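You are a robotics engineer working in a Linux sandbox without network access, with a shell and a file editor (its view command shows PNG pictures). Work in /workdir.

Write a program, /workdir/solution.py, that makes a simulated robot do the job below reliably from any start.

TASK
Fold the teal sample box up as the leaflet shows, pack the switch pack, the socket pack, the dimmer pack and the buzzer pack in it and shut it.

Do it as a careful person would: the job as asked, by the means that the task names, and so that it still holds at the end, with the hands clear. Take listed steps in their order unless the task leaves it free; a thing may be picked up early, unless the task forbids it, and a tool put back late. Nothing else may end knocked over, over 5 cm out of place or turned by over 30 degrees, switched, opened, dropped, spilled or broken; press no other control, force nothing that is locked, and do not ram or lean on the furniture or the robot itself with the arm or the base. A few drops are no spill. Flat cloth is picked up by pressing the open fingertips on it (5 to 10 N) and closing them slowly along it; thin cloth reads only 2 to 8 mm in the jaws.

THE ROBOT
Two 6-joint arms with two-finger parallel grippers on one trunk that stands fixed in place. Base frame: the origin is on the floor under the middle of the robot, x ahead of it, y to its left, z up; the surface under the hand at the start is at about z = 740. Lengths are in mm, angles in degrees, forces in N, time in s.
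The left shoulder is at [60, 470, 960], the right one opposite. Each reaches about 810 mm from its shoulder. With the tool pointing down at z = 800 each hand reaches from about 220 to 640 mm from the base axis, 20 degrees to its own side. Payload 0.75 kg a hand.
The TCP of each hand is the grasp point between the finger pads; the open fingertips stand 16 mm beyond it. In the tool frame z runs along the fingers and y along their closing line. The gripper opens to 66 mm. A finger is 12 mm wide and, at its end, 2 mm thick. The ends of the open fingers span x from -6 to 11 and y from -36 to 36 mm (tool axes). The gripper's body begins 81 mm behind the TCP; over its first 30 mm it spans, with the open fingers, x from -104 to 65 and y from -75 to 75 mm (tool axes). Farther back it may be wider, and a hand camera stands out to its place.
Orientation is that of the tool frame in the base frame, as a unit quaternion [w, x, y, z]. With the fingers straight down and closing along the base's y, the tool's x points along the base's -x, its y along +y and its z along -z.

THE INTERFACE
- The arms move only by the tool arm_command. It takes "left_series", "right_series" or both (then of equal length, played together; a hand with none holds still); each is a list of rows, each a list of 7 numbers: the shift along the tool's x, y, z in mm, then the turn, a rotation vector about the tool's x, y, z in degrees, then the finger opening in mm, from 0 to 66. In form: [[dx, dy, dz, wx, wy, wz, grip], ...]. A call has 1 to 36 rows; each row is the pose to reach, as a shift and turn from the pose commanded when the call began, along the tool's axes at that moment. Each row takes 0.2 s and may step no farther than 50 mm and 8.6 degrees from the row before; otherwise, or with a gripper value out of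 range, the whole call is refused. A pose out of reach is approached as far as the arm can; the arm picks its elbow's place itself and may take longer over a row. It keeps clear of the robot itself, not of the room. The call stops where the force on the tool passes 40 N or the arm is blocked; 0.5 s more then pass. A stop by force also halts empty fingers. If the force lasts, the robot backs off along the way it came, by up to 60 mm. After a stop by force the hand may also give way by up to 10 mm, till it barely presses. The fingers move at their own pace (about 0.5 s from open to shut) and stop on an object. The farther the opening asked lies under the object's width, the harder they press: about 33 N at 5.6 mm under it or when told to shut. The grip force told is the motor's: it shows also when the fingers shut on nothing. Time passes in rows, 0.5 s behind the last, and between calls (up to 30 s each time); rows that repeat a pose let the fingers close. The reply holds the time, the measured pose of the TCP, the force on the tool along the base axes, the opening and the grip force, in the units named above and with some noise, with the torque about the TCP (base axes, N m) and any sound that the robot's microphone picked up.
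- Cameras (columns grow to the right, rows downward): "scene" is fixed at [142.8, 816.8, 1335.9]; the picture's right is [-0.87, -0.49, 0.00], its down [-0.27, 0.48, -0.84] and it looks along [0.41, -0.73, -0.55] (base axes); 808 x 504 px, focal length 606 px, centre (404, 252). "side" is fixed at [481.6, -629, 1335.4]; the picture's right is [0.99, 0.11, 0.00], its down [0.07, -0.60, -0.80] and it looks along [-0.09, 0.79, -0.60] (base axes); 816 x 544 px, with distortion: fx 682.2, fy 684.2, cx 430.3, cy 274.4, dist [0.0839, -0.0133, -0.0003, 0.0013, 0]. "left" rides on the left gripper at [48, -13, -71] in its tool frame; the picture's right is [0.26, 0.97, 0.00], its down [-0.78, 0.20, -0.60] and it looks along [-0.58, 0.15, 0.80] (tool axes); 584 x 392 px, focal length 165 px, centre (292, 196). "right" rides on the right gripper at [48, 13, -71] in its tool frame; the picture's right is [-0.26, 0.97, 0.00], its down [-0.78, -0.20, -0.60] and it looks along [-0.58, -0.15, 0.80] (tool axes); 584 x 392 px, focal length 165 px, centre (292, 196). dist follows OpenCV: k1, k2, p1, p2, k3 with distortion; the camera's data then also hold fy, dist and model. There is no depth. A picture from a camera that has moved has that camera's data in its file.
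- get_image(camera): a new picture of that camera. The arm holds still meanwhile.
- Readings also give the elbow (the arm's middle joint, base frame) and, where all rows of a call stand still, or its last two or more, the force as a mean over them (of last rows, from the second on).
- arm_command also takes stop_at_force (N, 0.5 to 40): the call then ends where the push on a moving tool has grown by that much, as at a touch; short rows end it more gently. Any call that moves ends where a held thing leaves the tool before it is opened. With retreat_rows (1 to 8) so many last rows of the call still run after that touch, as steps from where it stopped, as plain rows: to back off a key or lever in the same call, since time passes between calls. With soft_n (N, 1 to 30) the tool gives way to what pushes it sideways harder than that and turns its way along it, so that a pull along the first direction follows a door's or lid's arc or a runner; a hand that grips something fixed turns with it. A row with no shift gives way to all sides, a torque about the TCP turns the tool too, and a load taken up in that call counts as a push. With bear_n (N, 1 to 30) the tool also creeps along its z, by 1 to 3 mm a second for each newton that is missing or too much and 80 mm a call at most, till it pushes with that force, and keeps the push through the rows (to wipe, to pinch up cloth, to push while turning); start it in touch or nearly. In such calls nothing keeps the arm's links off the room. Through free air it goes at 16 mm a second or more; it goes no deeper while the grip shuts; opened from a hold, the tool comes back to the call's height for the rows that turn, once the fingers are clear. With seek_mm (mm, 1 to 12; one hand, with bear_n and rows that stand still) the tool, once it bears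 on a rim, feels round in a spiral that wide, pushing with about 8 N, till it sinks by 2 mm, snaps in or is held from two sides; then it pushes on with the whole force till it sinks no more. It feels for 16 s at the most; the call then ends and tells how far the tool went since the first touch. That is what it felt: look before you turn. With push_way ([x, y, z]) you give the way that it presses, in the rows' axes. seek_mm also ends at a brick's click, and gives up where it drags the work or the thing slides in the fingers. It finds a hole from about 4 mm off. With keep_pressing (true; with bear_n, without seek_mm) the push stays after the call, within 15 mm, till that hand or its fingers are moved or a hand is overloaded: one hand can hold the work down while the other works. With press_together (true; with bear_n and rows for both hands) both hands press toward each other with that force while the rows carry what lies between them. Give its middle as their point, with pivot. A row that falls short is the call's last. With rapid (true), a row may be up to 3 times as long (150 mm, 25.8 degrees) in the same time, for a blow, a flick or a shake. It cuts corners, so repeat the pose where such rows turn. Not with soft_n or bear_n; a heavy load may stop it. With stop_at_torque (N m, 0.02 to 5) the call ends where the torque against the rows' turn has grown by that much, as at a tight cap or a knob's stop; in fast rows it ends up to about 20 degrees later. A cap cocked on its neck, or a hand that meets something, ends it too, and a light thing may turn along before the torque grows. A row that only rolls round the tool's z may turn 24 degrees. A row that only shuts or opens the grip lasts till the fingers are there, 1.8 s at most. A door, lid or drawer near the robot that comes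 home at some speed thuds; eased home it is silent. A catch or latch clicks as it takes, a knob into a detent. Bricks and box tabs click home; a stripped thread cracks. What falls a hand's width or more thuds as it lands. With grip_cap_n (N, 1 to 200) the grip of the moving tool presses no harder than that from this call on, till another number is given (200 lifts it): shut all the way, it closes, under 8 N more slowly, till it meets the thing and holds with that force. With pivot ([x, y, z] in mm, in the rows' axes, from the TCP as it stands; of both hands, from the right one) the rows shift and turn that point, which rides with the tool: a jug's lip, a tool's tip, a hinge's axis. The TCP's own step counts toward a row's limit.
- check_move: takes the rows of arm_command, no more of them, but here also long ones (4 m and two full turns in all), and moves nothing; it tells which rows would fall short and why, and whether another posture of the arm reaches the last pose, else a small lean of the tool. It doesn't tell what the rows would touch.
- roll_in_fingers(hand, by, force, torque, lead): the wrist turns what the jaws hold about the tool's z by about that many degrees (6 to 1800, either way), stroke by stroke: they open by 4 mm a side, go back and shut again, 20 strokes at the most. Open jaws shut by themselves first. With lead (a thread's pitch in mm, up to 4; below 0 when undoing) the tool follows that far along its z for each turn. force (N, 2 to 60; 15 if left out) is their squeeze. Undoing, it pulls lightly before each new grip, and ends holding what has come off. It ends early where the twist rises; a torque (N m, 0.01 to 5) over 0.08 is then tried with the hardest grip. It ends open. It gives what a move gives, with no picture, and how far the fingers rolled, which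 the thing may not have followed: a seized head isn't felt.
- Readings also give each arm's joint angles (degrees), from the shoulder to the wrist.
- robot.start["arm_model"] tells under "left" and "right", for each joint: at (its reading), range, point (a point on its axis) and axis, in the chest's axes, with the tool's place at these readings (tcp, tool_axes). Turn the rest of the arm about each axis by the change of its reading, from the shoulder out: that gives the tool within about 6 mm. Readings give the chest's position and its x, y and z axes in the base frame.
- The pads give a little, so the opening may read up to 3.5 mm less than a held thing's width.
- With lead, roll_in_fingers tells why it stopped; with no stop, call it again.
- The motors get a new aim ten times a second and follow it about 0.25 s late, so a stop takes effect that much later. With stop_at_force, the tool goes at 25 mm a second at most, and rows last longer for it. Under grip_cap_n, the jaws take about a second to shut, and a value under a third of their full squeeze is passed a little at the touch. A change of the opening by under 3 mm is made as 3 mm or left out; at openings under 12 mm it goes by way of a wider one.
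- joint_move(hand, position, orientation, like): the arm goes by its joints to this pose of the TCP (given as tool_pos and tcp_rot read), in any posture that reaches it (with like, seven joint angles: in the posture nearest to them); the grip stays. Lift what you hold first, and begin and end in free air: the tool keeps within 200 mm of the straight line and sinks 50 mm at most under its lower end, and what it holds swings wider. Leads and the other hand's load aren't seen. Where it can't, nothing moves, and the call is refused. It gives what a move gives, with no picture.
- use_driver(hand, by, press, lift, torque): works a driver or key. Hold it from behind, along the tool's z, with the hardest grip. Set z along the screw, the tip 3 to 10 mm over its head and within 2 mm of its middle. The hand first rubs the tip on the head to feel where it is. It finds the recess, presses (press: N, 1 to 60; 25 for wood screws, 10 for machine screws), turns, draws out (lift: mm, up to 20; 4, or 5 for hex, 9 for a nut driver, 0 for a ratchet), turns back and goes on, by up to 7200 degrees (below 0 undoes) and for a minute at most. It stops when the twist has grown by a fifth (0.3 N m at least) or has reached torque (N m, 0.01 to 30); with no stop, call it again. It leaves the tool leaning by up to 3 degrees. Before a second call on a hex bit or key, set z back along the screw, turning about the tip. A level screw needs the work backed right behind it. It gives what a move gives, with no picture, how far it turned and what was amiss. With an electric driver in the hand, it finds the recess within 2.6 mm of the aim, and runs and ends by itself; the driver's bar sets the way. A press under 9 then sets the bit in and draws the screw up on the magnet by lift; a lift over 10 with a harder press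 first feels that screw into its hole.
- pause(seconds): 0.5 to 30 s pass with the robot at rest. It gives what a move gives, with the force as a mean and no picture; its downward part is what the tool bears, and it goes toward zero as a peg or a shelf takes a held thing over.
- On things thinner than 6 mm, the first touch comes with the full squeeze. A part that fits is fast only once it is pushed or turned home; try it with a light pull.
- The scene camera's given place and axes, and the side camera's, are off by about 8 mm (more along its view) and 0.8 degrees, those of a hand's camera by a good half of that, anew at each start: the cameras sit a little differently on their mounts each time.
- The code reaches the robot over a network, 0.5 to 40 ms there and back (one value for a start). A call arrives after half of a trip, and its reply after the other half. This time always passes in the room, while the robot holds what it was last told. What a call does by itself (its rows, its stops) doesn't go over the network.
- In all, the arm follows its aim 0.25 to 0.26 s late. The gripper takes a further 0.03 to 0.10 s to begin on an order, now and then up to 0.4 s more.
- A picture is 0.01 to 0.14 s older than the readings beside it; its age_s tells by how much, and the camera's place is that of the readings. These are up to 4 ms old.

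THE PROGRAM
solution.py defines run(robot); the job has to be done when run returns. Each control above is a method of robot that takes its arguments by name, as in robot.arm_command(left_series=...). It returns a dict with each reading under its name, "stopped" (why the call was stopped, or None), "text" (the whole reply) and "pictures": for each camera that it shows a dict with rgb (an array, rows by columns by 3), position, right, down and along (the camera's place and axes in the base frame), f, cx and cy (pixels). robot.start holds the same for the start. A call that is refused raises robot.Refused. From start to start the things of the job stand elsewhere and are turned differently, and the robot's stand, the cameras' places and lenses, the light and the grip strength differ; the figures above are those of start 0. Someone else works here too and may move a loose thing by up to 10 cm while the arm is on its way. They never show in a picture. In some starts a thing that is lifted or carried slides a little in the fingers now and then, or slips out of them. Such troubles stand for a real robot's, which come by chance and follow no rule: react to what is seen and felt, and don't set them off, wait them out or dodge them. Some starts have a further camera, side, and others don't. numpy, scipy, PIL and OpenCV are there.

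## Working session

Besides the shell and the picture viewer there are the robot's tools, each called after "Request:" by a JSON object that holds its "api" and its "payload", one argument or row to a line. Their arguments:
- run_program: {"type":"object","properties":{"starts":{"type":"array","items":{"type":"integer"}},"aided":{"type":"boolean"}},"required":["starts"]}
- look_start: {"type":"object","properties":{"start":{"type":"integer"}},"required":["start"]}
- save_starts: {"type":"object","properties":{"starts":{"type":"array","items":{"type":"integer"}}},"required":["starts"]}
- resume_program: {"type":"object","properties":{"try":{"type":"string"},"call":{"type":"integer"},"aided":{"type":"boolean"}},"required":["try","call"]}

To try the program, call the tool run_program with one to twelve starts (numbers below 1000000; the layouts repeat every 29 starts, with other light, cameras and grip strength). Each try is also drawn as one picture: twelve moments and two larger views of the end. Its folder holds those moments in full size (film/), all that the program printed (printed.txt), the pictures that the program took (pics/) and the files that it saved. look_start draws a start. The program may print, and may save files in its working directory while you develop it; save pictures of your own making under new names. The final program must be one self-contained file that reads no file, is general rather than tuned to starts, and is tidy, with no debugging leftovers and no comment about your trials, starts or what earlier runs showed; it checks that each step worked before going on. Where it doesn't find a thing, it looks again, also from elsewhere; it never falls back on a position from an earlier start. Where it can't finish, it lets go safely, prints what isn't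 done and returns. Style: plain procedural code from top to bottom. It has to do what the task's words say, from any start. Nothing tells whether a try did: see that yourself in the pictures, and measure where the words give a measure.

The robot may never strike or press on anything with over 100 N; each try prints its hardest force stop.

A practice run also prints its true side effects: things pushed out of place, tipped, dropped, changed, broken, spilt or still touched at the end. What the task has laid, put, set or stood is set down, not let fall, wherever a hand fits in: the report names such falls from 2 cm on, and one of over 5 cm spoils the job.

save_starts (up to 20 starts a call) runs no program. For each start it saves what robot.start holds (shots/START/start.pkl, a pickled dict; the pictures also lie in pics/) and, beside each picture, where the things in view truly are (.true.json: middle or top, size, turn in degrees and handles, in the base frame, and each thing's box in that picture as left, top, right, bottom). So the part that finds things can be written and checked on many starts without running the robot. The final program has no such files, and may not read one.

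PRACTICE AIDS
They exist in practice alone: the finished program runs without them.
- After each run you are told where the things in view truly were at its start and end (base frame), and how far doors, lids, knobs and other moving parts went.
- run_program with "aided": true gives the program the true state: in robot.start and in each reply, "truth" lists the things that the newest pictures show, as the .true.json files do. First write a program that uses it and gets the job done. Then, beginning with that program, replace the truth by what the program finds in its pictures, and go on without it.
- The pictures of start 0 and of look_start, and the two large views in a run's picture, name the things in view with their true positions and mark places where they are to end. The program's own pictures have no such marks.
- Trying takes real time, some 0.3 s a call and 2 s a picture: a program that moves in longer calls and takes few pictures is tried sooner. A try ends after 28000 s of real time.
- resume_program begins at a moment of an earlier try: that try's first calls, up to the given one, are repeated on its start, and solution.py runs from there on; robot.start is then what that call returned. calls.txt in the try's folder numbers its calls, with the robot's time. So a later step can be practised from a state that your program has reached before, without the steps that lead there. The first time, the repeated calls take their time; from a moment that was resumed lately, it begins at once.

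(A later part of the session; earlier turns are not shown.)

```bash
cd /workdir/src; cat f_find.py
```

```text
# ---------------------------------------------------------------- going places and looking

# Ways to look at the box: height of the fingertips, lean toward the shoulder and across that, roll about the fingers.
LOOKOUTS = [(125, 0, 0, 0), (85, 35, 20, -70), (75, 35, -25, 30), (85, -10, 20, 70), (75, 12, -25, -30),
            (95, 12, 12, 100)]
TRAY_TILTS = [(0, 0), (0, 18), (0, 33), (26, 26), (34, 34), (42, 42)]  # how the floor and the back wall may rest


def travel(hand, goal, carrying=False):
    """Take a hand through free air to a pose, the other one away if it is in the way. False if a load slips out."""
    for _ in range(8):
        path, margin = free_path(hand, goal)
        if margin < -3 and not at_rest(OTHER[hand]) and not is_holding(OTHER[hand]) and goal is not REST[hand]:
            rest(OTHER[hand])
            path, margin = free_path(hand, goal)
        if margin < -15:
            raise GiveUp(f"the {hand} hand has no free way")
        if go(hand, path, step=46, turn=8, carrying=carrying):
            return True
        if carrying and "left the tool" in (S["reply"]["stopped"] or ""):
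            return False
        if not is_stretched(hand):
            back_off(hand)
    raise GiveUp(f"the {hand} hand is blocked")


def is_stretched(hand):
    """Whether an arm is so straight that its joints' friction alone may read as a force that stops it."""
    return inverse(hand, *wanted(hand)[:2])[1] > 570 and "force" in (S["reply"]["stopped"] or "")


def back_off(hand):
    """Take a hand up a little, and in the same row away from the other arm if that is close."""
    mine, other = (balls_as_read(either, *wanted(either)) for either in (hand, OTHER[hand]))
    gaps = gaps_between(mine, other) - RADII[:, None] - RADII
    i, j = np.unravel_index(gaps.argmin(), gaps.shape)
    away = (mine[i] - other[j]) * [1, 1, 0]
    go(hand, [shifted(wanted(hand), 28 * EZ + 32 * (gaps[i, j] < 10) * away / max(norm(away), 1))], step=46)


def at_rest(hand):
    return norm(wanted(hand)[0] - REST[hand][0]) < 20


def is_holding(hand):
    return S["holding"] is not None and S["holding"][0] == hand


def let_up():
    """The hand that holds the box down comes off it."""
    if S["holding"]:
        hand, S["holding"] = S["holding"][0], None
        pose = wanted(hand)
        go(hand, [shifted(pose, 8 * EZ), shifted(pose, 35 * EZ - 40 * pose[1][:, 2])])


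def rest(hand):
    if is_holding(hand):
        let_up()
    if not at_rest(hand):
        travel(hand, REST[hand])


def lookout(hand, point, style):
    """A pose of this style from which the hand's camera sees a point of the table, as near to it as there is room."""
    height, lean, sway, roll = style
    out = unit((point - SHOULDER[hand]) * [1, 1, 0])
    across = np.cross(EZ, out) * SIDE[hand]
    R = frame(out * np.tan(np.radians(lean + 15 * (hand == "right"))) + across * np.tan(np.radians(sway)) - EZ,
              across * SIDE[hand]) @ rot(2, roll * SIDE[hand])
    for back, up in sorted(grid(range(-100, 201, 25), (0, 40, 80)), key=lambda offset: np.abs(offset).sum()):
        p = point - back * out + (height + up) * EZ - R @ TIP
        q, stretch, _ = inverse(hand, p, R)
        if stretch < 590 and path_room(hand, q[None], 66)[0] > 15:
            return p, R, 66
    return None


def find_box(views):
    """The spot near the last one at which the box, folded as it is, fits these pictures best."""
    evidence = [box_evidence(view, S["angles"], S["box"]) for view in views]
    return best_spot(evidence, S["box"] + grid(*[range(-126, 127, 18)] * 2, range(-36, 37, 9)), 18, 9)[0]


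def apart(a, b):
    """How far the box's rim moves between two spots."""
    return norm(np.subtract(a, b)[:2]) + 2 * abs(wrap(a[2] - b[2]))


def sight_pack(view, name, misfit):
    """The pack as find_pack gives it, if it shows this clearly and is not too far from a hand's camera."""
    found = find_pack(view, name, STANCES) if name in S["stance"] else find_pack(view, name)
    near = found and (view["camera"] not in HANDS or norm(found[1][:2] - view["at"][:2]) < 330)
    return found if near and found[0] < misfit else None


def note_packs(view):
    """Take over the places of those packs on the table that show clearly in a picture and are not where they were."""
    for name in S["packs"].keys() - S["stance"].keys():
        found = sight_pack(view, name, 1.5)
        if found and norm((found[1] - S["packs"][name])[:2]) > 18:
            S["packs"][name] = found[1]


def see_box(hand, unsure=(), guesses=({},), higher=25):
    """Look at the box, from elsewhere if need be. unsure: how far creases may be off; guesses: how they may stand."""
    unsure, known = dict(unsure), S["angles"]
    if known["floor"] > 10 and len(guesses) == 1:
        guesses = [{}, {"floor": 0, "back wall": known["back wall"] - 3}]
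    for attempt, style in enumerate(LOOKOUTS):
        view, fits = look(hand), []
        for searching in (False, True):
            for guess in guesses:
                S["angles"] = {**known, **guess}
                fits.append(track_box(view, find_box([view]) if searching else S["box"], unsure))
            S["angles"] = known
            fit = max(filter(None, fits), key=lambda f: f["count"] * f["share"], default=None)
            if fit and fit["share"] > 0.65:
                break
        if fit:
            S["box"] = fit["spot"]
            if all(fit["spread"][(9 + NAMES.index(name),) * 2] < 3 ** 2 for name in unsure) or attempt > 1:
                S["angles"] = {name: a * (name in unsure or abs(a) > 3) for name, a in fit["angles"].items()}
                note_packs(view)
                return
        elif attempt:
            S["box"] = find_box([look(camera) for camera in S["cameras"]])
            if attempt == 1 and S["locked"] and not S["packed"]:
                guesses = [*guesses, *({"floor": tilt, "back wall": back} for tilt, back in TRAY_TILTS)]
        elif not is_holding(hand):
            go(hand, [shifted(wanted(hand), max(TABLE + 125 + higher - tip_of(wanted(hand))[2], 1) * EZ)])
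        pose = lookout(hand, placed([0, 30, 0], S["box"]), (style[0] + higher, *style[1:]))
        if pose:
            travel(hand, pose)
    raise GiveUp("the box cannot be made out")


def look_down(place, height):
    """A view of a place on the table, by the hand that can come nearest to it."""
    poses = [(hand, lookout(hand, np.r_[place, TABLE], (height, 0, 0, 0))) for hand in HANDS]
    hand, pose = min(poses, key=lambda x: norm(tip_of(x[1])[:2] - place) + 10 * at_rest(x[0]) if x[1] else 999)
    if pose:
        travel(hand, pose)
    return look(hand)


def look_for_pack(name, hand=None):
    """Find a pack, first from where this hand is. Whether that one look did it."""
    last = [S["packs"].pop(name)[:2]] if name in S["packs"] else []
    stations, hints, direct = [hand] * bool(hand) + S["cameras"], [], True
    places = last + [S["box"][:2], (400, -130), (520, -200), (300, -130), (400, 150), (400, 330), (560, 100)]
    while stations or places:
        station = (stations or places).pop(0)
        view = look(station) if isinstance(station, str) else look_down(station, 170)
        found = sight_pack(view, name, 3 if station is hand else 2.5)
        if found:
            S["packs"][name] = found[1]
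            if name in S["stance"]:
                if view["at"][2] > TABLE + 240 or norm(found[1][:2] - view["at"][:2]) > 90:
                    direct, found = False, sight_pack(look_down(found[1][:2], 105), name, 3) or found
                S["packs"][name], S["stance"][name] = found[1:]
            return direct
        direct = False
        for place in glimpses(view, name):
            if len(hints) < 5 and all(norm(place - hint) > 30 for hint in hints):
                hints.append(place)
                places.insert(0, place)
    if name in S["stance"]:
        raise GiveUp(f"the {name} cannot be found")
    S["stance"][name] = STANCES[0]
    look_for_pack(name)
    return False


def glance_at_box(hand):
    """Bring the box's spot up to date from where a hand is. Whether the box could be made out."""
    view = look(hand)
    fit = track_box(view, S["box"], {}) or track_box(view, find_box([view]), {})
    if fit:
        S["box"] = fit["spot"]
    return fit is not None


def fit_blank(view, spots):
    """Where a camera stands, going by the flat blank at one of these spots; or None."""
    fits = []
    for turn, spot in itertools.product([np.zeros(3), *grid(*[(-3, 3)] * 3)], spots):
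        turned = {**view, "axes": exp_rot(turn) @ view["axes"]}
        fit = fit_box(turned, spot, FLAT, doubts(0, 10, 3), (30, 24, 16, 10, 5, 3, 3))
        if fit and fit["count"] > 60 and fit["share"] > 0.55:
            fits.append(fit)
            if fit["share"] > 0.85:
                break
    return max(fits, key=lambda f: f["count"] * f["share"], default=None)


def find_blank(views):
    """The flat blank's spot. Where a part of it is hidden it fits several ways round; its edges tell the right one."""
    evidence, found = [box_evidence(view, FLAT, S["box"]) for view in views], []
    for yaw in range(-150, 180, 60):
        spots = grid(range(200, 600, 22), range(-150, 440, 22), range(yaw, yaw + 60, 12))
        spot, score = best_spot(evidence, spots, 22, 12)
        found.append((score, spot))
    found = [spot for _, spot in sorted(found, key=lambda f: -f[0])[:4]]
    fits = [filter(None, (fit_blank(view, [spot]) for view in views)) for spot in found]
    return found[np.argmax([sum(fit["count"] * fit["share"] ** 2 for fit in some) for some in fits])]


def survey(views, spot):
    """Place the cameras of the first pictures by the blank, then find the packs, the leaflet and the table's edge."""
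    fits = [fit_blank(view, [spot]) for view in views]
    views = [fit["view"] if fit else view for fit, view in zip(fits, views)]
    S["fixed"] = {view["camera"]: (view["axes"], view["at"]) for view in views if view["camera"] not in HANDS}
    for name in PACK_COLOURS:
        found = [(f[0] + norm(placed([0, 0, 0], f[1]) - view["at"]) / view["f"][0] + (fit is None), f[1])
                 for view, fit in zip(views, fits) for f in [find_pack(view, name)] if f]
        if found:
            S["packs"][name] = min(found, key=lambda f: f[0])[1]
    views = [view for view, fit in zip(views, fits) if fit] or views
    S["leaflet"], S["edge"] = find_leaflet(views), find_table_edge(views)
    along = unplaced([[*thing[:2], TABLE] for thing in [spot, *S["packs"].values()]], S["edge"])[:, 1]
    S["table's span"] = along.min() - 45, along.max() + 200


def arm_errors(sightings, moved_at):
    """Fit the joints' offsets, the hand cameras' mounts and the blank's spot before and from a sighting on."""
    def misses(x):
        rows = [x[:24] / np.tile([.7, .7, .7, 2.5, 2.5, 2.5, .45, .45, .45, .4, .3, .5], 2), (x - start)[24:] / 60]
        for k, (hand, q, fit, weights) in enumerate(sightings):
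            own, spot = x[:24].reshape(2, 12)[HANDS.index(hand)], x[27:] if k >= moved_at else x[24:27]
            p, R = forward(hand, q + own[:6])
            at = placed(unplaced(p + R @ (S[hand]["mount"] + own[9:]), spot), fit["spot"])
            axes = rot(2, fit["spot"][2] - spot[2]) @ R @ exp_rot(own[6:9]) @ S[hand]["view"]
            rows.append(weights @ np.r_[at - fit["view"]["at"], log_rot(axes @ fit["view"]["axes"].T)])
        return np.concatenate(rows)

    start = np.r_[np.zeros(24), sightings[0][2]["spot"], sightings[-1][2]["spot"]]
    rough = least_squares(misses, start, max_nfev=4).x
    return least_squares(misses, rough, loss="soft_l1", f_scale=2, max_nfev=8)


def calibrate(first_views):
    """Look at the flat blank in many postures, to learn where the hands truly are. Gives the blank's first spot."""
    sightings = []
    for hand, style in [(hand, None) for hand in HANDS] + list(itertools.product(HANDS[::-1], LOOKOUTS)):
        if style:
            rest(OTHER[hand])
            pose = lookout(hand, placed([0, 30, 0], S["box"]), style)
            if pose is None:
                continue
            travel(hand, pose)
        view = look(hand) if style else first_views[hand]
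        fit = fit_blank(view, [S["box"], find_box([view])])
        if style and not fit and not sightings:
            S["box"] = find_blank([view] + [look(camera) for camera in S["cameras"]])
        if fit:
            spread = fit["spread"][3:9, 3:9] * 0.25 + np.diag([.25, .25, .25, .05, .05, .05]) ** 2
            sightings.append((hand, S[hand]["read"], fit, np.linalg.cholesky(np.linalg.inv(spread)).T))
            S["box"] = fit["spot"]
    if {seen[0] for seen in sightings} != set(HANDS):
        raise GiveUp("the flat box cannot be made out")
    errors = arm_errors(sightings, 0)
    first, splits = errors.x[27:], range(1, len(sightings)) if np.abs(errors.fun).max() > 6 else []
    for split in (arm_errors(sightings, k) for k in splits):
        if split.cost + 15 < errors.cost and apart(split.x[24:27], split.x[27:]) > 8:
            errors, first = split, split.x[24:27]
    for hand, own in zip(HANDS, errors.x[:24].reshape(2, 12)):
        S[hand].update(offset=own[:6], view=exp_rot(own[6:9]) @ S[hand]["view"], mount=S[hand]["mount"] + own[9:])
    S["box"] = errors.x[27:]
    return first


def look_round():
    """Find all things, and learn the arms' errors."""
    start = S["robot"].start
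    S.update(reply=start, clicks=0, fixed={}, angles=dict(FLAT), packs={}, stance={}, packed={}, rooms={},
             holding=None, plan=None, locked=(), pinches=0, shunned=set(), box=np.array([400.0, 150, 0]),
             cameras=[camera for camera in start["pictures"] if camera not in HANDS])
    for hand in HANDS:
        mount, view = camera_mount(hand, start["pictures"][hand])
        S[hand] = dict(offset=np.zeros(6), mount=mount, view=view, opening=66, cargo=np.zeros((0, 3)))
        rest_at(hand, joint_reading(start, hand))
        S[hand]["told"] = told_mount(hand, start["pictures"][hand])
    views = {camera: view_of(camera, picture) for camera, picture in start["pictures"].items()}
    S["box"] = find_blank(list(views.values()))
    survey(list(views.values()), S["box"])
    survey(list(views.values()), calibrate(views))
    for name in PACK_COLOURS:
        if name not in S["packs"]:
            look_for_pack(name)
```

```bash
cd /workdir/src; cat e_plan.py
```

```text
# ---------------------------------------------------------------- choosing hands, grips and places

ROOMY, ENOUGH = 9, 3  # the room wanted when a place is chosen, and that needed to go ahead
GRIPPABLE = 55  # from this angle on, upright jaws can take the box by a side
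SIDES = ["left side", "right side"]
EARS = ["left front ear", "right front ear", "left back ear", "right back ear"]
FRONT = ["front wall", "wall top", "inner wall"]
ROLLED = {**dict(zip(FRONT, (89.6, 84, 95))), **dict.fromkeys(SIDES, 89), **dict.fromkeys(EARS[:2], 89.6)}
SPRUNG = {**dict(zip(FRONT, (53, 44, 69))), **dict.fromkeys(SIDES, 83)}  # the front wall once its tabs have come out
SHUT = {"back wall": 88.5, "lid": 90, "flap": 88, **dict.fromkeys(EARS[2:], 89)}
LID_PARTS = ["left wing", "right wing", "flap"]
BOX_SPOTS = grid(range(320, 501, 15), range(-40, 301, 20), range(-30, 61, 15))
REST = {hand: (np.array([300.0, 340 * SIDE[hand], 990]), DOWN, 66) for hand in HANDS}
PACK_SPOTS = grid(range(270, 671, 25), range(-380, 421, 25), range(0, 360, 30))
BOX_GRIPS = pack_grips((0, 180), (0, 10, -10, 18, -18))
STRADDLES = list(itertools.product((1, -1), (0, 22, -22, 44, -44), (0, 10, -10, 20, -20)))
TABLE_GRIPS = (pack_grips((0, 90, 180, 270), (0, 15, -15, 30, -30, 42, -42))
               + pack_grips((0, 72, 90, 108, 180, 252, 270, 288), (50, -50)))


def leaflet_distance(points):
    """The distance from the leaflet, whose face leans back."""
    if S["leaflet"] is None:
        return np.full(points.shape[:-1], 999.0)
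    width, length, lean = LEAFLET
    own = unplaced(points, S["leaflet"]) @ rot(1, lean)
    return np.max([-own[..., 0], own[..., 0] - 200, np.abs(own[..., 1]) - width / 2, own[..., 2] - length], 0)


def stance_of(name):
    return S["stance"].get(name, (PACK, 0))


def is_tipped(name):
    return stance_of(name)[0] is not PACK


def pack_distance(points, name):
    size, floor = stance_of(name)
    return cuboid_distance(unplaced(points, S["packs"][name]), (floor + size[2] / 2) * EZ, size / 2)


def room(hand, p, R, opening, packs):
    """How much room a hand has at poses, toward its joints' limits, the trunk, the table, the leaflet and packs."""
    q, stretch, _ = inverse(hand, p, R)
    balls = arm_balls(hand, p, R, opening)
    gap = np.hypot(np.maximum(balls[..., 0] - CHEST[0], 0), np.maximum(balls[..., 2] - CHEST[1], 0))
    gap = np.minimum(gap, leaflet_distance(balls))
    gap[..., 8:] = np.minimum(gap[..., 8:], balls[..., 8:, 2] - TABLE + 8)
    for name in packs:
        gap = np.minimum(gap, pack_distance(balls, name) + ENOUGH)
    joints = 2 * np.minimum(q - JOINT_LOW, JOINT_HIGH - q).min(-1)
    return np.min([(gap - RADII).min(-1), 603 - stretch, stretch - 230, joints, 2 * q[..., 4] - 6], 0), q


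def balls_as_read(hand, p, R, opening):
    """The balls of an arm where the robot reads it to be: these are what it keeps apart by itself."""
    return arm_balls(hand, *forward(hand, inverse(hand, p, R)[0] - S[hand]["offset"]), opening)


def stroke_room(hand, poses, spot, packs):
    """The least room along each of many strokes, given in the frame of a thing at spot or else of the base."""
    space, q = room(hand, *(poses if spot is None else placed_pose(poses, spot)), packs)
    return np.where((np.abs(np.diff(q, axis=-2)) > 170).any((-1, -2)), -99, space.min(-1))


def strokes(ways, poses_of, cost_of=lambda way: 0):
    ways = list(ways)
    return ways, stacked(stacked(poses_of(way)) for way in ways), np.array([cost_of(way) for way in ways], float)


def presses(points, azimuths, leans, *cuboids):
    """The ways to hold the box down at one of these points, clear of its sides and of cuboids (middle, half size)."""
    ways = []
    for way in itertools.product(points, azimuths, leans, (0, 90, 180, 270)):
        balls = hand_balls(*press_pose(way))
        balls[:, 0] = np.abs(balls[:, 0])
        if all((cuboid_distance(balls, *cuboid) - RADII[:len(balls)]).min() > 3
               for cuboid in (([88, 0, 26], [6, 127, 26]), *cuboids)):
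            ways.append(way)
    return strokes(ways, lambda way: [press_pose(way), press_pose(way, 60)], lambda way: way[2] / 10)


@functools.cache
def choices(step):
    """For a step: the working hand's strokes, the helping hand's, and the gaps between the two hands."""
    rolls, helping, together = (1, -1), None, slice(None)
    if step in LENGTH:
        first, deep = 63 - LENGTH[step], LENGTH[step] + 4 if step != "inner wall" else 30
        along = (0, 25, -25, 45, -45) if step in SIDES else (0, 30, -30) if step == "flap" else (0,)
        working = strokes(itertools.product(rolls, along), lambda way: [
            lever_pose(step, way, inset, height, tilt, opening) for inset, height, tilt, opening in (
                (first, 75, 0, 66), (first, 4, -2, 66), (first, 4, 20, 62), (first, 4, 41, 56),
                (deep, 4, 30, 35))], lambda way: abs(way[1]) / 10)
    elif step in EARS:
        working = strokes(itertools.product(rolls, (0, 12, 22)), lambda way: [ear_pose(step, way, 0, 36, 60)] + [
            ear_pose(step, way, angle) for angle in range(0, 171, 34)], lambda way: way[1] / 3)
        helping = presses([(x, y, CARD) for x in (-55, 0, 55) for y in (-158, 0, 160)], range(0, 360, 30), (20, 38))
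    elif step == "roll":
        working = strokes(STRADDLES, lambda way: [lift_pose(way, *point) for point in LIFT[::4]] + [
            roll_pose(way, *row) for row in STAND_UP[1::3] + ROLL_DOWN[1::3]],
            lambda way: abs(way[2]) / 3 + abs(way[1]) / 15)
        helping = presses([(x, y, CARD) for x in (-25, 0, 25) for y in (5, 15, 28)], range(30, 151, 15), (17, 25, 33),
                          ([55, 67, 28], [31, 2, 28]), ([0, -45, 50], [82, 28, 35]))
    elif step == "seat":
        working = strokes(STRADDLES, lambda way: [front_pose(way, -65.5, 28, 0, 10)])
        helping = strokes([(roll, x * s, sway * s, lean) for roll, x, sway, lean, s in itertools.product(
            rolls, (25, 60), (0, 14, 28, 40), (0, 12, 24), (1, -1))], lambda way: [
            seat_pose(way, 0), seat_pose(way, 40)], lambda way: abs(way[2]) / 8 + way[3] / 4)
    elif step == "press":
        working = strokes(itertools.product(rolls, (0, 45, -45), (0, 14, -14), (0, 12)), lambda way: [
            seat_pose(way, 0), seat_pose(way, 50)], lambda way: abs(way[1]) / 30 + abs(way[2]) / 8 + way[3] / 4)
    elif step in ("tip up", "tip down"):
        working = strokes(itertools.product(rolls, (0, 30, -30), (0, 15, -15)), lambda way: [
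            tip_up_pose(way, 40, 34, 60), tip_up_pose(way, 0, 34, 60), tip_up_pose(way, 0, 34)] + [
            tip_up_pose(way, angle) for angle in range(0, 97 if step == "tip up" else 49, 16)],
            lambda way: abs(way[2]) / 3 + abs(way[1]) / 15)
    elif step.startswith("pack"):
        working = strokes(BOX_GRIPS, lambda way: [shifted(pack_pose(way, height), place) for place in PACK_PLACES
                                                  for height in (70, CARD)], lambda way: abs(way[1]) / 3)
    else:
        working = strokes(itertools.product(rolls, (0, 30, -30)), lambda way: [
            lid_pose(way, 22, 0, 110), lid_pose(way, 60, 0, 110), lid_pose(way, 90, 0, 110), lid_pose(way, 90, 30, 80),
            corner_pose(way, 37), corner_pose(way, 10), lid_hand(way, -20, 53, 0, 66, -1),
            *(shifted(lid_pose(way, 22, 0, 110), [0, 40, z]) for z in (0, 95))], lambda way: abs(way[1]) / 15)
        helping = strokes(itertools.product(rolls, (-90, -105, -75, -120, -60)), lambda way: [
            guide_pose(way, *point) for point in ((-75, 35), (-110, 115), (-52, 80), (-55, 58))],
            lambda way: abs(way[1] + 90) / 6)
        together = slice(0, 5)
    if helping is None:
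        return working, None, None, None
    gaps = [[ball_gap(a[together], b) for b in hand_balls(*helping[1])] for a in hand_balls(*working[1])]
    return working, helping, np.array(gaps), together


@functools.cache
def last_strokes(name):
    """For each way to lever a panel: the pose in which its last stroke ends."""
    end, goal, _ = LEVERED[name]
    inset, rows = lever_stroke(name, goal - 4, end)
    return stacked(stacked([lever_pose(name, way, inset, 4, *rows[-1][1:])]) for way in choices(name)[0][0])


def over_table(poses, spot):
    """By how much each stroke's first pose, which presses on the card, keeps the fingertips off the table's edge."""
    return unplaced(placed(poses[0][:, 0] + poses[1][:, 0] @ TIP, spot), S["edge"])[:, 0] - 12


def best_way(step, spot, packs, least=ENOUGH, only=None):
    """(score, room, hand, its way, the other hand's way) for a step with the box at spot, or None."""
    working, helping, gaps, together = choices(step)
    found = []
    for hand in HANDS if only is None else only[:1]:
        space = stroke_room(hand, working[1], spot, packs)[:, None]
        if only:
            space = np.where([[way == only[1]] for way in working[0]], space, -99)
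        if step in LEVERED:
            space = np.minimum(space, stroke_room(hand, last_strokes(step), spot, packs).clip(ENOUGH)[:, None])
        if step == "press":
            space = np.minimum(space, over_table(working[1], spot)[:, None])
        if space.max() < least or step == "pack by the " + OTHER[hand]:
            continue
        cost = working[2][:, None]
        if helping:
            space = np.minimum(np.minimum(space, gaps + 6), stroke_room(OTHER[hand], helping[1], spot, packs))
            space = np.minimum(space, over_table(helping[1], spot) + 999 * (step == "lid"))
            cost = cost + helping[2] - 0.4 * np.minimum(gaps - 25, 0) * (step in EARS) + np.array([
                50 * (way in S["shunned"]) - 5 * (S["holding"] == (OTHER[hand], way)) for way in helping[0]])
        score = np.where(space >= least, np.minimum(space, 20) - cost, -np.inf)
        for _ in range(14):
            i, j = np.unravel_index(score.argmax(), score.shape)
            if score[i, j] == -np.inf:
                break
            arms = helping and [(h, *placed_pose([x[k] for x in poses], spot))
                                for h, poses, k in ((hand, working[1], i), (OTHER[hand], helping[1], j))]
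            if helping and any(ball_gap(balls(*arms[0])[together], balls(*arms[1])) + 6 < least
                               for balls in (arm_balls, balls_as_read)):
                score[i, j] = -np.inf
            elif step == "roll" and not best_way("seat", spot, packs, least, (hand, working[0][i])):
                score[i] = -np.inf
            else:
                found.append((score[i, j], space[i, j], hand, working[0][i], helping[0][j] if helping else None))
                break
    return max(found, key=lambda f: f[0], default=None)


def between(a, b):
    count = int(max(norm((b - a)[:2]) / 20, abs(b[2] - a[2]) / 6)) + 1
    return np.linspace(a, b, count + 1)


def box_room(spots):
    """For each spot: how well the box is borne by the table and clear of trunk and leaflet, and of each pack."""
    points = card_points(S["angles"] if S["angles"]["flap"] > 30 else {**S["angles"], "back wall": 0})
    card, upright = placed_at_each(points, spots), points[:, 2] > 12
    floor = placed_at_each(grid((-70, 70), (-60, 60), [0]), spots)
    space = np.min([unplaced(floor, S["edge"])[..., 0].min(1), leaflet_distance(card).min(1) - 8,
                    (card[..., 0] - np.where(upright, CHEST[0] + 10, 110)).min(1)], 0)
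    return space, {name: pack_distance(card, name).min(1) for name in S["packs"]}


def leaning(name):
    """How far the middle of a wall stands out over its foot, as a shift in the box frame."""
    return PANELS[name][2] * 27 / np.tan(np.radians(S["angles"][name]))


def wall_grip(spots, packs=()):
    """The best (hand, way) to slide the box along these spots by a wall, or None."""
    walls = [name for name in SIDES if S["angles"][name] > GRIPPABLE]
    walls = ["front wall"] if S["angles"]["front wall"] > 80 else walls
    found = []
    for hand, way in itertools.product(HANDS, itertools.product(walls, (0, 25, -25), (1, -1), (0, 20, -20))):
        ends = [[placed_pose(wall_pose(way, 36, height), spots[k]) for height in (60, 0)] for k in (0, -1)]
        poses = [*ends[0], *(placed_pose(wall_pose(way), spot) for spot in spots), *ends[1][::-1]]
        space = stroke_room(hand, stacked(poses), None, packs)
        if space >= ENOUGH:
            found.append((min(space, 20) - abs(way[1]) / 10 - abs(way[3]) / 4, hand, way))
    return max(found)[1:] if found else None


def route_to(goal):
    """(packs in the way, legs) for sliding the box to the goal, each leg a list of spots; None if there is no way."""
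    here = np.array(S["box"], float)
    least = min(box_room(here[None])[0][0], 0) - 3
    turns = sorted({wrap(goal[2] - here[2]), wrap(goal[2] - here[2]) - 360 * np.sign(wrap(goal[2] - here[2]))}, key=abs)
    found = []
    for turn in turns[:1 + (abs(turns[0]) > 120)]:
        end = np.r_[goal[:2], here[2] + turn]
        for via in [None, *grid((0, -60, 60), (0, 80, -80), (0, -turn / 2, turn / 2))[1:]]:
            stops = [here, end] if via is None else [here, (here + end) / 2 + via, end]
            legs = [between(a, b) for a, b in zip(stops, stops[1:])]
            space, gaps = box_room(np.concatenate(legs)[1:])
            if space.min() > least:
                struck = [name for name, gap in gaps.items() if gap.min() < 10]
                found.append((len(struck) + 0.4 * len(legs), struck, legs))
                if not struck:
                    break
    for _, struck, legs in sorted(found, key=lambda f: f[0])[:6]:
        if all(wall_grip(leg) for leg in legs) and can_clear(struck, swept_by(legs)):
            return struck, legs
    return None


def swept_by(legs):
    return placed_at_each(card_points(S["angles"])[::2], np.concatenate(legs)[::2]).reshape(-1, 3)


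def can_clear(names, avoided):
    """Whether these packs, one after the other, can be taken out of the way of these points."""
    packs, move = dict(S["packs"]), True
    for name in names:
        move = move and aside_move(name, avoided)
        if move:
            S["packs"][name] = move[2]
    S["packs"] = packs
    return bool(move)


def roomy_steps(steps, spot, least=ROOMY):
    """How many of the steps in a row have this much room with the box at spot, and their mean score."""
    rooms = []
    for step in steps:
        key = (step, least, *np.round(spot))
        if key not in S["rooms"]:
            way = best_way(step, spot, (), least)
            S["rooms"][key] = way and way[0]
        under = {"left wing": [-60, 197, 0], "right wing": [60, 197, 0], "flap": [0, 235, 0], "left side": [-80, 0, 0],
                 "inner wall": [0, -120, 0], "tip up": [0, 200, 0]}.get(step, [0, 0, 0])
        caught = step == "tip up" and placed([[-122, 215, 0], [-80, 262, 0]], spot)[:, 0].min() < CHEST[0] - 3
        if S["rooms"][key] is None or caught or unplaced(placed(under, spot), S["edge"])[0] < 8:
            break
        rooms.append(S["rooms"][key])
    return len(rooms), np.mean(rooms or [0])


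def better_spot(steps, needed):
    """The packs to move aside and the legs that take the box to a good place for the next steps, or None."""
    space, gaps = box_room(BOX_SPOTS)
    crowd = sum(np.clip((30 - gap) / 20, 0, 1) for gap in gaps.values())
    cost = 7 * crowd + norm((BOX_SPOTS - S["box"])[:, :2]) / 60 + np.abs(wrap(BOX_SPOTS[:, 2] - S["box"][2])) / 30
    untried, ranked, best = [i for i in np.argsort(cost) if space[i] > 0], [], (-np.inf, None)
    for _ in range(40):
        while untried and (not ranked or 4 * len(steps) + 20 - cost[untried[0]] > max(ranked)[0]):
            i = untried.pop(0)
            count, score = roomy_steps(steps, BOX_SPOTS[i])
            if count:
                worth = 4 * count + 8 * (count == len(steps)) - 25 * (count < needed) + 0.6 * score
                ranked.append((worth - cost[i], i))
        if not ranked or max(ranked)[0] < best[0] + 1:
            break
        worth, i = ranked.pop(ranked.index(max(ranked)))
        route = route_to(BOX_SPOTS[i])
        if route and worth - 2 * len(route[0]) > best[0]:
            best = worth - 2 * len(route[0]), route
    return best[1]


def stroke_balls(step, hand, way, helper):
    """Where the hands go in a step."""
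    parts = zip((hand, OTHER[hand]), choices(step)[:2], (way, helper))
    return np.concatenate([hand_balls(*placed_pose([x[options[0].index(chosen)] for x in options[1]], S["box"]))
                           for _, options, chosen in parts if chosen])


def card_now():
    return placed(card_points(S["angles"]), S["box"])


def on_floor(spot):
    """A spot of the base frame in the box frame."""
    return np.r_[unplaced(placed([0, 0, 0], spot), S["box"])[:2], spot[2] - S["box"][2]]


def is_inside(spot):
    return (np.abs(on_floor(spot)[:2]) < [82, 64]).all()


def finger_points(p, R, opening):
    """Points on the outer faces of the fingers' ends, for any array of poses."""
    up, edge, side = grid((0, 10, 20, 32), (-1, 0, 1), (1, -1)).T
    points = TIP + np.c_[edge * (5 + 0.3 * up), side * (2 + 0.22 * up), -up]
    points = points + np.asarray(opening)[..., None, None] / 2 * side[:, None] * EY
    return p[..., None, :] + points @ np.swapaxes(R, -1, -2)


def room_inside(points):
    """How far sets of points of the base frame keep from the box's walls and from the packs that are packed."""
    points = unplaced(points, S["box"])
    x, y, z = np.moveaxis(points, -1, 0)
    gap = np.maximum(np.minimum(82 - np.abs(x), 62 - np.abs(y - 1.5)), z - 53)
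    for spot in S["packed"].values():
        gap = np.minimum(gap, cuboid_distance(unplaced(points + TABLE * EZ, spot), (CARD + 15) * EZ, PACK / 2))
    return gap.min(-1)


def grip_height(name):
    """How much higher than one on the table a pack is gripped; in the box the fingers take only its top."""
    size, floor = stance_of(name)
    return floor + size[2] - PACK[2] + 6 * is_inside(S["packs"][name])


def grip_poses(grips, spots, height=0, spare=12):
    """The poses of all these grips on a pack at each of these spots."""
    p, R, opening = stacked(pack_pose(grip, height, spare) for grip in grips)
    p = placed_at_each(p, spots)
    return p, rot(2, spots[:, 2])[:, None] @ R, np.broadcast_to(opening, p.shape[:2])


def grip_scores(hand, grips, spots, name, height=0):
    """For each spot of a pack and each grip: how good it is for this hand; below zero where it has no room."""
    p, R, opening = grip_poses(grips, spots, height)
    others = [other for other in S["packs"] if other != name]
    space = np.minimum(*(room(hand, p + up * EZ, R, opening, others)[0] for up in (0, 70)))
    open_ones, fingers = space >= 0, [0, 1, 2, 4, 5, 6] if len(spots) and is_inside(spots[0]) else []
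    for up in (0, 70):
        balls = arm_balls(hand, p[open_ones] + up * EZ, R[open_ones], opening[open_ones])
        gaps = cKDTree(card_now()).query(balls, distance_upper_bound=55)[0] - RADII + ENOUGH
        space[open_ones] = np.minimum(space[open_ones], np.delete(gaps, fingers, -1).min(-1))
    cost = np.abs(np.array(grips)[:, 1]) / 5 + (inverse(hand, p, R)[1] - 570).clip(0, 20) / 5
    return np.where(space >= 0, (10 + np.minimum(space, 15) - cost).clip(0.1), -99)


def pick_scores(hand, grips, name):
    """The same for a pack where it is; in the box, the fingers have to fit in beside it."""
    spots, height = S["packs"][name][None], grip_height(name)
    scores = grip_scores(hand, grips, spots, name, height)[0]
    if is_inside(spots[0]):
        space = room_inside(finger_points(*grip_poses(grips, spots, height, 9)))[0]
        return np.where(space > 0.3, scores + 2 * np.minimum(space, 6), -99)
    return scores


def grips_for(name):
    """The grips that may take a pack to a spot on the table; for a tipped one those that lay it down, if any fits."""
    if not is_tipped(name):
        return TABLE_GRIPS
    grips = pack_grips((0, 90, 180, 270), (1, -1, 12, -12, 25, -25), stance_of(name)[0])
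    laying = [grip for grip in grips if grip[2] > PACK[2]]
    return laying if any(pick_scores(hand, laying, name).max() > 0 for hand in HANDS) else grips


def best_carry(name, goals, grips, price=0):
    """The best (hand, grip, goal) to take a pack to one of these spots, or None."""
    found = []
    for hand in HANDS if len(goals) else ():
        here = pick_scores(hand, grips, name)
        usable = [grip for grip, score in zip(grips, here) if score > 0]
        if usable:
            landing = [squared(grip, is_tipped(name)) for grip in usable]
            there = grip_scores(hand, landing, goals, name)
            start, end = (inverse(hand, *grip_poses(ways, spots)[:2])[0][..., 5]
                          for ways, spots in ((usable, S["packs"][name][None]), (landing, goals)))
            score = here[here > 0] + there - np.abs(end - start) / 40 - np.reshape(price, (-1, 1))
            i, j = np.unravel_index(np.where(there > 0, score, -np.inf).argmax(), score.shape)
            if there[i, j] > 0:
                found.append((score[i, j], hand, usable[j], goals[i]))
    return max(found, key=lambda f: f[0])[1:] if found else None


def free_places():
    """The spots in the box, at or near the packs' places, that have room for a pack and the fingers."""
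    shifts, free = grid(range(-8, 9, 2), range(-6, 11, 2), [0]), []
    for place in PACK_PLACES:
        spots = np.c_[placed(place + shifts, S["box"])[:, :2], np.full(len(shifts), S["box"][2])]
        body = placed_at_each(grid(*[np.linspace(-.5, .5, 5)] * 2, [.7]) * PACK, spots)
        fingers = finger_points(*grip_poses(BOX_GRIPS[:1], spots, CARD, 3))[:, 0]
        gap = np.minimum(room_inside(body), 3 * room_inside(fingers))
        best = (np.minimum(gap, 7) - 0.4 * norm(shifts) - 99 * (gap < 1.5)).argmax()
        free += [spots[best] + turn * EZ for turn in (0, 180) if gap[best] >= 1.5]
    return np.array(free)


def free_spots(name, avoided=np.zeros((0, 3)), spare=16):
    """The spots on the table where a pack can be put down, with so much to spare from all things and these points."""
    middles = PACK_SPOTS[::12] * [1, 1, 0] + (TABLE + 15) * EZ
    across, along, _ = unplaced(middles, S["edge"]).T
    free = (across > 45) & (across < 380) & (along > S["table's span"][0]) & (along < S["table's span"][1])
    free &= (gaps_between(middles, np.r_[card_now(), avoided]).min(1) > 46 + spare) & (leaflet_distance(middles) > 70)
    for other, spot in S["packs"].items():
        free &= (other == name) | (norm(middles[:, :2] - spot[:2]) > 72 + spare)
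    return PACK_SPOTS[np.repeat(free, 12)]


def aside_move(name, avoided):
    """The best (hand, grip, goal) to take a pack out of the way of these points, or None."""
    for spare in (16, 0):
        spots = free_spots(name, avoided, spare)
        price = norm((spots - S["packs"][name])[:, :2]) / 40 + (260 - norm((spots - S["box"])[:, :2])).clip(0, 99) / 10
        move = best_carry(name, spots, grips_for(name), price)
        if move:
            return move
    return None


def path_room(hand, q, opening):
    """The least gap to all things and to the other arm at each of these postures."""
    p, R = forward(hand, q)
    opening, cargo = np.broadcast_to(opening, len(q)), S[hand]["cargo"]
    balls = np.concatenate([arm_balls(hand, p, R, opening), p[:, None] + cargo @ np.swapaxes(R, 1, 2)], 1)
    points, other = balls.reshape(-1, 3), arm_balls(OTHER[hand], *wanted(OTHER[hand]))
    gap = np.min([gaps_between(points, card_now()).min(1) - 3, (gaps_between(points, other) - RADII).min(1) + 4,
                  points[:, 2] - TABLE, *(pack_distance(points, name) for name in S["packs"])], 0)
    gap = gap.reshape(balls.shape[:2]) - np.r_[RADII, np.full(len(cargo), 3)]
    other = balls_as_read(OTHER[hand], *wanted(OTHER[hand]))
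    guard = (gaps_between(balls_as_read(hand, p, R, opening).reshape(-1, 3), other) - RADII).min(1).reshape(len(q), -1)
    return np.min([gap.min(1), (guard - RADII).min(1) + 6, room(hand, p, R, opening, ())[0]], 0)


def free_path(hand, goal):
    """The poses of a way by the joints to the goal, and by how much it keeps clear; it may be tight at its ends."""
    start, found = wanted(hand), []
    rises = [(0, 0), np.maximum((goal[0][2] - start[0][2]) * np.array([1, -1]), 0), (35, 35), (75, 75), (130, 130)]
    for rise, vias in itertools.product(rises, ([], [REST[hand]])):
        stops = [start, shifted(start, rise[0] * EZ), *vias, shifted(goal, rise[1] * EZ), goal]
        q = inverse(hand, *stacked(stops)[:2])[0].clip(JOINT_LOW, JOINT_HIGH)
        counts = np.ceil((np.abs(np.diff(q, axis=0)) / [4, 4, 4, 7, 7, 7]).max(1)).astype(int)
        q = np.concatenate([q[:1]] + [np.linspace(a, b, n + 1)[1:] for a, b, n in zip(q, q[1:], counts)])
        fine = np.concatenate([np.linspace(q[:-1], q[1:], 4)[:3].swapaxes(0, 1).reshape(-1, 6), q[-1:]])
        opening = np.where(np.arange(len(q)) < len(q) - 3, min(start[2], goal[2]), goal[2])
        space, p = path_room(hand, fine, np.repeat(opening, 3)[2:]), forward(hand, fine)[0]
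        needed = np.minimum(10, np.minimum(*(space[k] - 2 + 0.1 * norm(p - p[k]) for k in (0, -1))))
        margin = min((space - needed).min(), 0)
        found.append((margin - len(q) / 50, margin, list(zip(*forward(hand, q), opening))[1:] or [goal]))
        if margin == 0 and not vias:
            break
    return max(found, key=lambda f: f[0])[:0:-1]
```

```bash
cd /workdir/src; sed -n 1,330p g_skill.py
```

```text
# ---------------------------------------------------------------- making room

def on_box(pose):
    return placed_pose(pose, S["box"])


def come_to(hand, pose):
    """Bring a hand to a pose over the box and look. False if the box has been moved meanwhile."""
    spot, goal, now = S["box"], on_box(pose), wanted(hand)
    if norm(goal[0] - now[0]) > 50 or norm(log_rot(goal[1] @ now[1].T)) > 25:
        travel(hand, goal)
        see_box(hand)
        if apart(spot, S["box"]) < 20 and norm(wanted(hand)[0] - goal[0]) > 20:
            travel(hand, on_box(pose))
    return apart(spot, S["box"]) < 20


def pinch(hand, pose, thickest, force):
    """Come down with open jaws and shut them on card. Whether they hold some."""
    go(hand, [on_box(pose)], grip_cap_n=force)
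    settle(hand, 1.5)
    go(hand, [on_box(shifted(pose, 0, 0))], hold=4, touching=True)
    return 0.8 < width(hand) < thickest


def take(name, hand, grip):
    """Look at a pack from close by and grip it. False if it does not lie as planned or is not gripped."""
    spot, stance, low = S["packs"][name], stance_of(name), grip_height(name)
    spare = 9 if is_inside(spot) else 12
    rest(OTHER[hand])
    travel(hand, placed_pose(pack_pose(grip, low + 62), spot))
    direct = look_for_pack(name, hand)
    seen = S["packs"][name] = np.r_[S["packs"][name][:2], spot[2] + wrap(2 * (S["packs"][name][2] - spot[2])) / 2]
    if norm((seen - spot)[:2]) > (20 if direct else 8) or abs(seen[2] - spot[2]) > 20 or (
            stance_of(name)[0] is not stance[0] or stance_of(name)[1] != stance[1]):
        return False
    if not direct:
        travel(hand, placed_pose(pack_pose(grip, low + 62), seen))
    go(hand, [placed_pose(pack_pose(grip, low + height, spare), seen) for height in (40, 26)], grip_cap_n=12)
    settle(hand)
    go(hand, [placed_pose(pack_pose(grip, low, spare), seen)])
    reached = norm(tip_of(measured(hand)) - tip_of(wanted(hand))) < 6
    if reached:
        seen = S["packs"][name] = seen + (grip[0] - squared(grip)[0]) * EZ
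        grip = squared(grip)
        go(hand, [placed_pose(pack_pose(grip, low, -15), seen)], hold=4, touching=True)
    if reached and holds_pack(hand, grip):
        return True
    go(hand, [placed_pose(pack_pose(grip, low + height, spare), seen) for height in (0, 0, 0, 62)])
    return False


def holds_pack(hand, grip):
    return abs(width(hand) - pack_width(squared(grip))) < 5


def move_pack(hand, grip, spot, height):
    """Bring a gripped pack over a spot, through free air. False if it slips out of the fingers."""
    for _ in range(3):
        if holds_pack(hand, grip) and travel(hand, placed_pose(pack_pose(grip, height, -15), spot), carrying=True):
            return holds_pack(hand, grip)
    return False


def set_down(hand, grip, spot, height):
    """Lower a gripped pack and let it go. False, with the pack raised again, if it meets something on the way."""
    pose = placed_pose(pack_pose(grip, height, -15), spot)
    go(hand, [shifted(pose, 7 * EZ)], carrying=True, touching=True)
    if holds_pack(hand, grip) and measured(hand)[0][2] > pose[0][2] + 17:
        go(hand, [shifted(pose, 66 * EZ)], carrying=True)
        return False
    go(hand, [pose], push=-3 * EZ, step=4, carrying=True)
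    if not holds_pack(hand, grip):
        return False
    go(hand, [placed_pose(pack_pose(grip, height, 8), spot)], hold=2, touching=True)
    go(hand, [placed_pose(pack_pose(grip, height + up, 8), spot) for up in (25, 68)])
    return True


def carry(name, hand, grip, goal):
    """Take a pack to a spot on the table or in the box, and see where it is then. Whether it was set down there."""
    if not take(name, hand, grip):
        return False
    (size, floor), low, tipped, into = stance_of(name), grip_height(name), is_tipped(name), is_inside(goal)
    grip, landing, start, place = squared(grip), squared(grip, tipped), S["packs"].pop(name), on_floor(goal)
    height = (low - floor + 12) * cos(52) if landing != grip else low - floor + CARD * into
    p, R, _ = pack_pose(grip, low - floor)
    S[hand]["cargo"] = (grid((-.5, 0, .5), (-.5, 0, .5), (0, 1)) * size - p) @ R
    go(hand, [placed_pose(pack_pose(grip, low + (62 if is_inside(start) else 14), -15), start)], carrying=True)
    done = move_pack(hand, landing, goal, height + (66 if into else 14))
    spot, unseen = S["box"], done and into and not glance_at_box(hand)
    if done and into:
        goal, done = np.r_[placed(place * [1, 1, 0], S["box"])[:2], place[2] + S["box"][2]], apart(spot, S["box"]) < 25
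        if done:
            go(hand, [placed_pose(pack_pose(landing, height + 54, -15), goal)], carrying=True)
            settle(hand, 1.5)
    done = done and set_down(hand, landing, goal, height)
    returned = not done and move_pack(hand, grip, start, low + 66) and set_down(hand, grip, start, low)
    S[hand]["cargo"] = np.zeros((0, 3))
    S["packs"][name] = np.array(goal) if done else start if returned else np.r_[tip_of(measured(hand))[:2], 0]
    if not (done or returned):
        go(hand, [shifted(wanted(hand), max(TABLE + 105 - tip_of(wanted(hand))[2], 1) * EZ, 66)])
    if done and not (into or tipped or floor > CARD):
        S["stance"].pop(name, None)
    else:
        S["stance"][name] = STANCES[0]
        look_for_pack(name, hand)
    if unseen:
        see_box(hand)
    return done


def put_aside(name, avoided):
    """Move a pack out of the way of these points. Whether that could be done."""
    for _ in range(6):
        move = aside_move(name, avoided)
        if move is None or carry(name, *move):
            return move is not None
    return False


def slide_box(struck, legs):
    """Slide the box by a wall along these legs, after clearing the packs from its way."""
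    let_up()
    if not all(put_aside(name, swept_by(legs)) for name in struck):
        return
    for leg in legs:
        hand, way = wall_grip(leg, S["packs"]) or wall_grip(leg)
        mind_tabs()
        rest(OTHER[hand])
        if not come_to(hand, wall_pose(way, 36, 65)) or apart(S["box"], leg[0]) > 35:
            return
        go(hand, [on_box(shifted(wall_pose(way, 36, 50), leaning(way[0])))])
        S["pinches"] += 1
        if pinch(hand, shifted(wall_pose(way, 36), leaning(way[0])), 12, 25):
            go(hand, [placed_pose(wall_pose(way), spot) for spot in leg[1:]], step=16, turn=4.5, touching=True)
            tip, R, _ = measured(hand)
            yaw = log_rot(R @ wall_pose(way)[1].T)[2]
            S["box"] = np.r_[(tip - rot(2, yaw) @ wall_pose(way)[0])[:2], yaw]
        go(hand, [on_box(wall_pose(way, 30, height)) for height in (0, 0, 0, 45, 75)])
        see_box(hand)


def make_room(steps, needed=1):
    """Slide the box, if it has a wall to be taken by, till the first so many of these steps have room."""
    for least in (ROOMY - 3, ENOUGH, ENOUGH, ENOUGH):
        if roomy_steps(steps[:needed], S["box"], least)[0] == needed:
            return
        slides = max(S["angles"][name] for name in SIDES) > GRIPPABLE and S["angles"]["floor"] <= 10
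        route = slides and better_spot(steps, needed)
        if not route or roomy_steps(steps, route[1][-1][-1])[0] <= roomy_steps(steps, S["box"], least)[0]:
            return
        slide_box(*route)


def plan_for(step):
    """The hand, its way and the other hand's way for a step. Packs that are in the way are put aside."""
    if S["plan"] is None or S["plan"][0] != step or apart(S["plan"][1], S["box"]) > 20:
        make_room(WORK[WORK.index(step):WORK.index("roll") + 1] or WORK[WORK.index(step):])
        for _ in range(4):
            way = best_way(step, S["box"], S["packs"])
            tight = way or best_way(step, S["box"], (), 0)
            if tight is None:
                raise GiveUp(f"no hand reaches the box for the {step}")
            balls = stroke_balls(step, *tight[2:])
            gaps = {name: (pack_distance(balls, name) - RADII[:balls.shape[1]]).min() for name in S["packs"]}
            if way or min(gaps.values(), default=0) >= 0:
                break
            let_up()
            if not put_aside(min(gaps, key=gaps.get), balls.reshape(-1, 3)):
                raise GiveUp(f"a pack is in the way for the {step} and cannot be moved")
        S["plan"] = step, S["box"], tight[2:]
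    hand, way, helper = S["plan"][2]
    if S["holding"] != (OTHER[hand], helper):
        let_up()
    if helper is None:
        rest(OTHER[hand])
    return hand, way, helper


def hold_down(hand, way, pose_at, force):
    """Let a hand press the box on the table; pose_at gives its pose at a height. False if the box has been moved."""
    if S["holding"] != (hand, way):
        if not come_to(hand, pose_at(75)):
            return False
        go(hand, [on_box(pose_at(60)), on_box(pose_at(5))])
        settle(hand, 1.5)
    if not np.any(S[hand]["load"]):
        go(hand, [on_box(pose_at(1))], push=-force * EZ)
    S["holding"] = hand, way
    return True


def make_way(hand, helper_pose):
    """Send the working hand away if it is where the helping hand has to go."""
    if not is_holding(OTHER[hand]):
        poses = stacked([on_box(helper_pose), on_box(shifted(helper_pose, 75 * EZ))])
        if ball_gap(arm_balls(OTHER[hand], *poses), arm_balls(hand, *wanted(hand))) < 15:
            rest(hand)


# ---------------------------------------------------------------- folding

def lever(name, hand, way, start, end):
    """A fingertip pins the card beside a crease while the other lifts the panel over it. Gives how far; 0 on a slip."""
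    inset, rows = lever_stroke(name, start, end)
    out, slid = rot(2, S["box"][2]) @ PANELS[name][2], 0
    flat, hard = start < 8, rows[-1][0] > 95 or (name == "inner wall" and start >= 12)

    def pose(height, tilt, opening, squeeze=0, back=0):
        return on_box(lever_pose(name, way, inset - slid + back, height, tilt, opening, squeeze))

    _, tilt, gap = rows[0]
    steepest = next((lean for lean in (40, 35, 30) if reaches(hand, pose(4, lean + 1, 30))), 26)
    edge, span = LENGTH[name] * sin(start), min(66, gap + 5) if start < 12 else 66
    spare = min(60 - LENGTH[name] * cos(start) - 1.5 * sin(start) - inset, 0)
    go(hand, [pose(edge + 14, tilt, span, back=spare * (start > 20))], grip_cap_n=14 if hard else 9, step=35)
    if start > 20:
        settle(hand, 1.5)
        go(hand, [pose(edge - 8, tilt, span, back=spare)])
    for _ in range(3):
        slid = 0
        go(hand, [pose(7, tilt, span)], hold=1)
        settle(hand)
        go(hand, [pose(5, tilt, span, back=0.5)], push=-4 * EZ)
        go(hand, [pose(4, tilt, span, back=0.5)], push=-10 * EZ)
        slid = (tip_of(measured(hand), way[0]) - tip_of(pose(4, tilt, span), way[0])) @ out
        slid = np.clip(slid, -2 * flat, inset / 3)
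        rows = lever_stroke(name, start, end, slid, steepest)[1]
        gap = rows[0][2]
        go(hand, [pose(4, tilt, gap, 5)], push=-10 * EZ - 2 * out, hold=2)
        if not flat or -4 < width(hand) - gap < 2.8:
            break
        go(hand, [pose(8, tilt, width(hand))])
        tilt += 0.7 * np.sign(width(hand) - gap)
    rows = rows[:0:-4][::-1]
    rows = rows[:1] + list(itertools.takewhile(lambda row: reaches(hand, pose(4, *row[1:])), rows[1:]))
    squeeze = 4 + flat * np.clip(gap + 2.5 - width(hand), 0, min(5, inset / 3))
    go(hand, [pose(4, *row[1:], squeeze) for row in rows], push=-(16 if hard or flat else 14) * EZ - 3 * out)
    slipped = start < 20 and S["reply"][hand + "_gripper_force"] < 1
    reached = atan(measured(hand)[1][:, 2] @ out, -measured(hand)[1][2, 2]), width(hand)
    rows = [row for row in rows if row[1] < reached[0] + 4 and row[2] > reached[1] - 8] or rows[:1]
    back = [row for row in rows[::-2] if row[0] > 0.55 * rows[-1][0] + 3] or rows[-1:]
    angle, tilt, gap = back[-1]
    wide = min(66, gap + 10)
    leave = [pose(8, tilt, gap, -2), pose(9, tilt, wide), pose(9 + 10 * cos(tilt), tilt, wide, back=10 * sin(tilt)),
             pose(LENGTH[name] * sin(angle) + 12, 0, 66), pose(145 if name == "flap" else 90, 0, 66)]
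    clear = go(hand, [pose(4, *row[1:]) for row in back], push=-8 * EZ) and go(hand, leave)
    for _ in range(3):
        clear = clear or (go(hand, [shifted(measured(hand), 7 * EZ)]) and go(hand, leave[1:]))
    return 0 if slipped else rows[-1][0]


def is_raised(name):
    """Whether this is a part of the lid, and the lid does not lie on the table."""
    return name in LID_PARTS and S["angles"]["back wall"] - S["angles"]["floor"] > 12


def fold_panel(name):
    """Lever a panel over, stroke by stroke, till it rests far enough up."""
    (end, goal, least), idle = LEVERED[name], 0
    for _ in range(18):
        start = S["angles"][name]
        if start >= goal or ((idle > 1 or is_raised(name)) and start >= least) or idle > 8:
            break
        if is_raised(name):
            tip_tray("tip down", (42,))
        hand, way, _ = plan_for(name)
        if not come_to(hand, lever_pose(name, way, lever_stroke(name, start, end)[0], 90, 0, 66)) or is_raised(name):
            continue
        start = max(S["angles"][name], 0)
        reached = lever(name, hand, way, start, min(end, 135) if start < 55 else end)
        expected = max(start, rest_after(reached))
        S["angles"][name] = (start + expected) / 2
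        see_box(hand, {name: max(5, (expected - start) / 3)})
        idle += S["angles"][name] < start + 1.5
        if start <= GRIPPABLE < S["angles"][name]:
            S["plan"] = None
    if S["angles"][name] < least:
        raise GiveUp(f"the {name} does not stay up")


def fold_sides():
    ways = {name: best_way(name, S["box"], (), 0) for name in SIDES}
    for name in sorted(SIDES, key=lambda name: -ways[name][1] if ways[name] and ways[name][1] < ROOMY else (
            -ROOMY if ways[name] else 99)):
        fold_panel(name)


def fold_ear(name):
    """Pinch an ear and turn it far enough in that it rests square to its side."""
    side, goal = PANELS[name][0], 86 if "back" in name else 83
    for attempt in range(6):
        if S["angles"][name] >= goal - 2 * attempt + 2:
            return
        if S["angles"][side] < 70 and all(S["angles"][ear] < 20 for ear in EARS if PANELS[ear][0] == side):
            fold_panel(side)
        hand, way, helper = plan_for(name)
        make_way(hand, press_pose(helper))
        if not hold_down(OTHER[hand], helper, lambda height: press_pose(helper, height), 14):
            continue
        if not come_to(hand, ear_pose(name, way, S["angles"][name], 36, 65)):
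            continue
        start = angle = S["angles"][name]
        go(hand, [on_box(shifted(ear_pose(name, way, start, 36, 45), leaning(side)))])
        if pinch(hand, shifted(ear_pose(name, way, start, 36), leaning(side)), 5, 30):
            turned = go(hand, [on_box(ear_pose(name, way, a)) for a in np.arange(start, 173, 6)], hold=1, touching=True)
            angle = 88 if turned else np.clip(ear_angle(name, hand, way), start, 88)
            if ear_angle(name, hand, way) < 130:
                S["plan"] = None
                S["shunned"].add(helper)
            go(hand, [on_box(ear_pose(name, way, a)) for a in np.linspace(ear_angle(name, hand, way), angle, 12)],
               touching=True)
        go(hand, [on_box(ear_pose(name, way, angle, *row)) for row in ((12, 0), (20, 0), (22, 45), (36, 70))])
        S["angles"][name] = angle * 0.95 if S["plan"] else (start + angle) / 2
        see_box(hand, {name: 8}, [{}] + [{side: guess} for guess in (62, 80) if angle == start])
    raise GiveUp(f"the {name} does not stay in")


def ear_angle(name, hand, way):
    """How far the hand that pinches an ear has turned it."""
    angles = np.arange(0, 175, 2)
    return angles[np.argmin([norm(log_rot(on_box(ear_pose(name, way, a))[1] @ measured(hand)[1].T)) for a in angles])]


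def lift_front(hand, way):
    """Get the outer fingertip under the root of the inner wall, and crease the front wall by lifting that."""
    inward, poses = rot(2, S["box"][2]) @ EY, [on_box(lift_pose(way, *point)) for point in LIFT]
    go(hand, [shifted(poses[0], 55 * EZ), poses[0]], grip_cap_n=30)
    settle(hand, 1.2)
```

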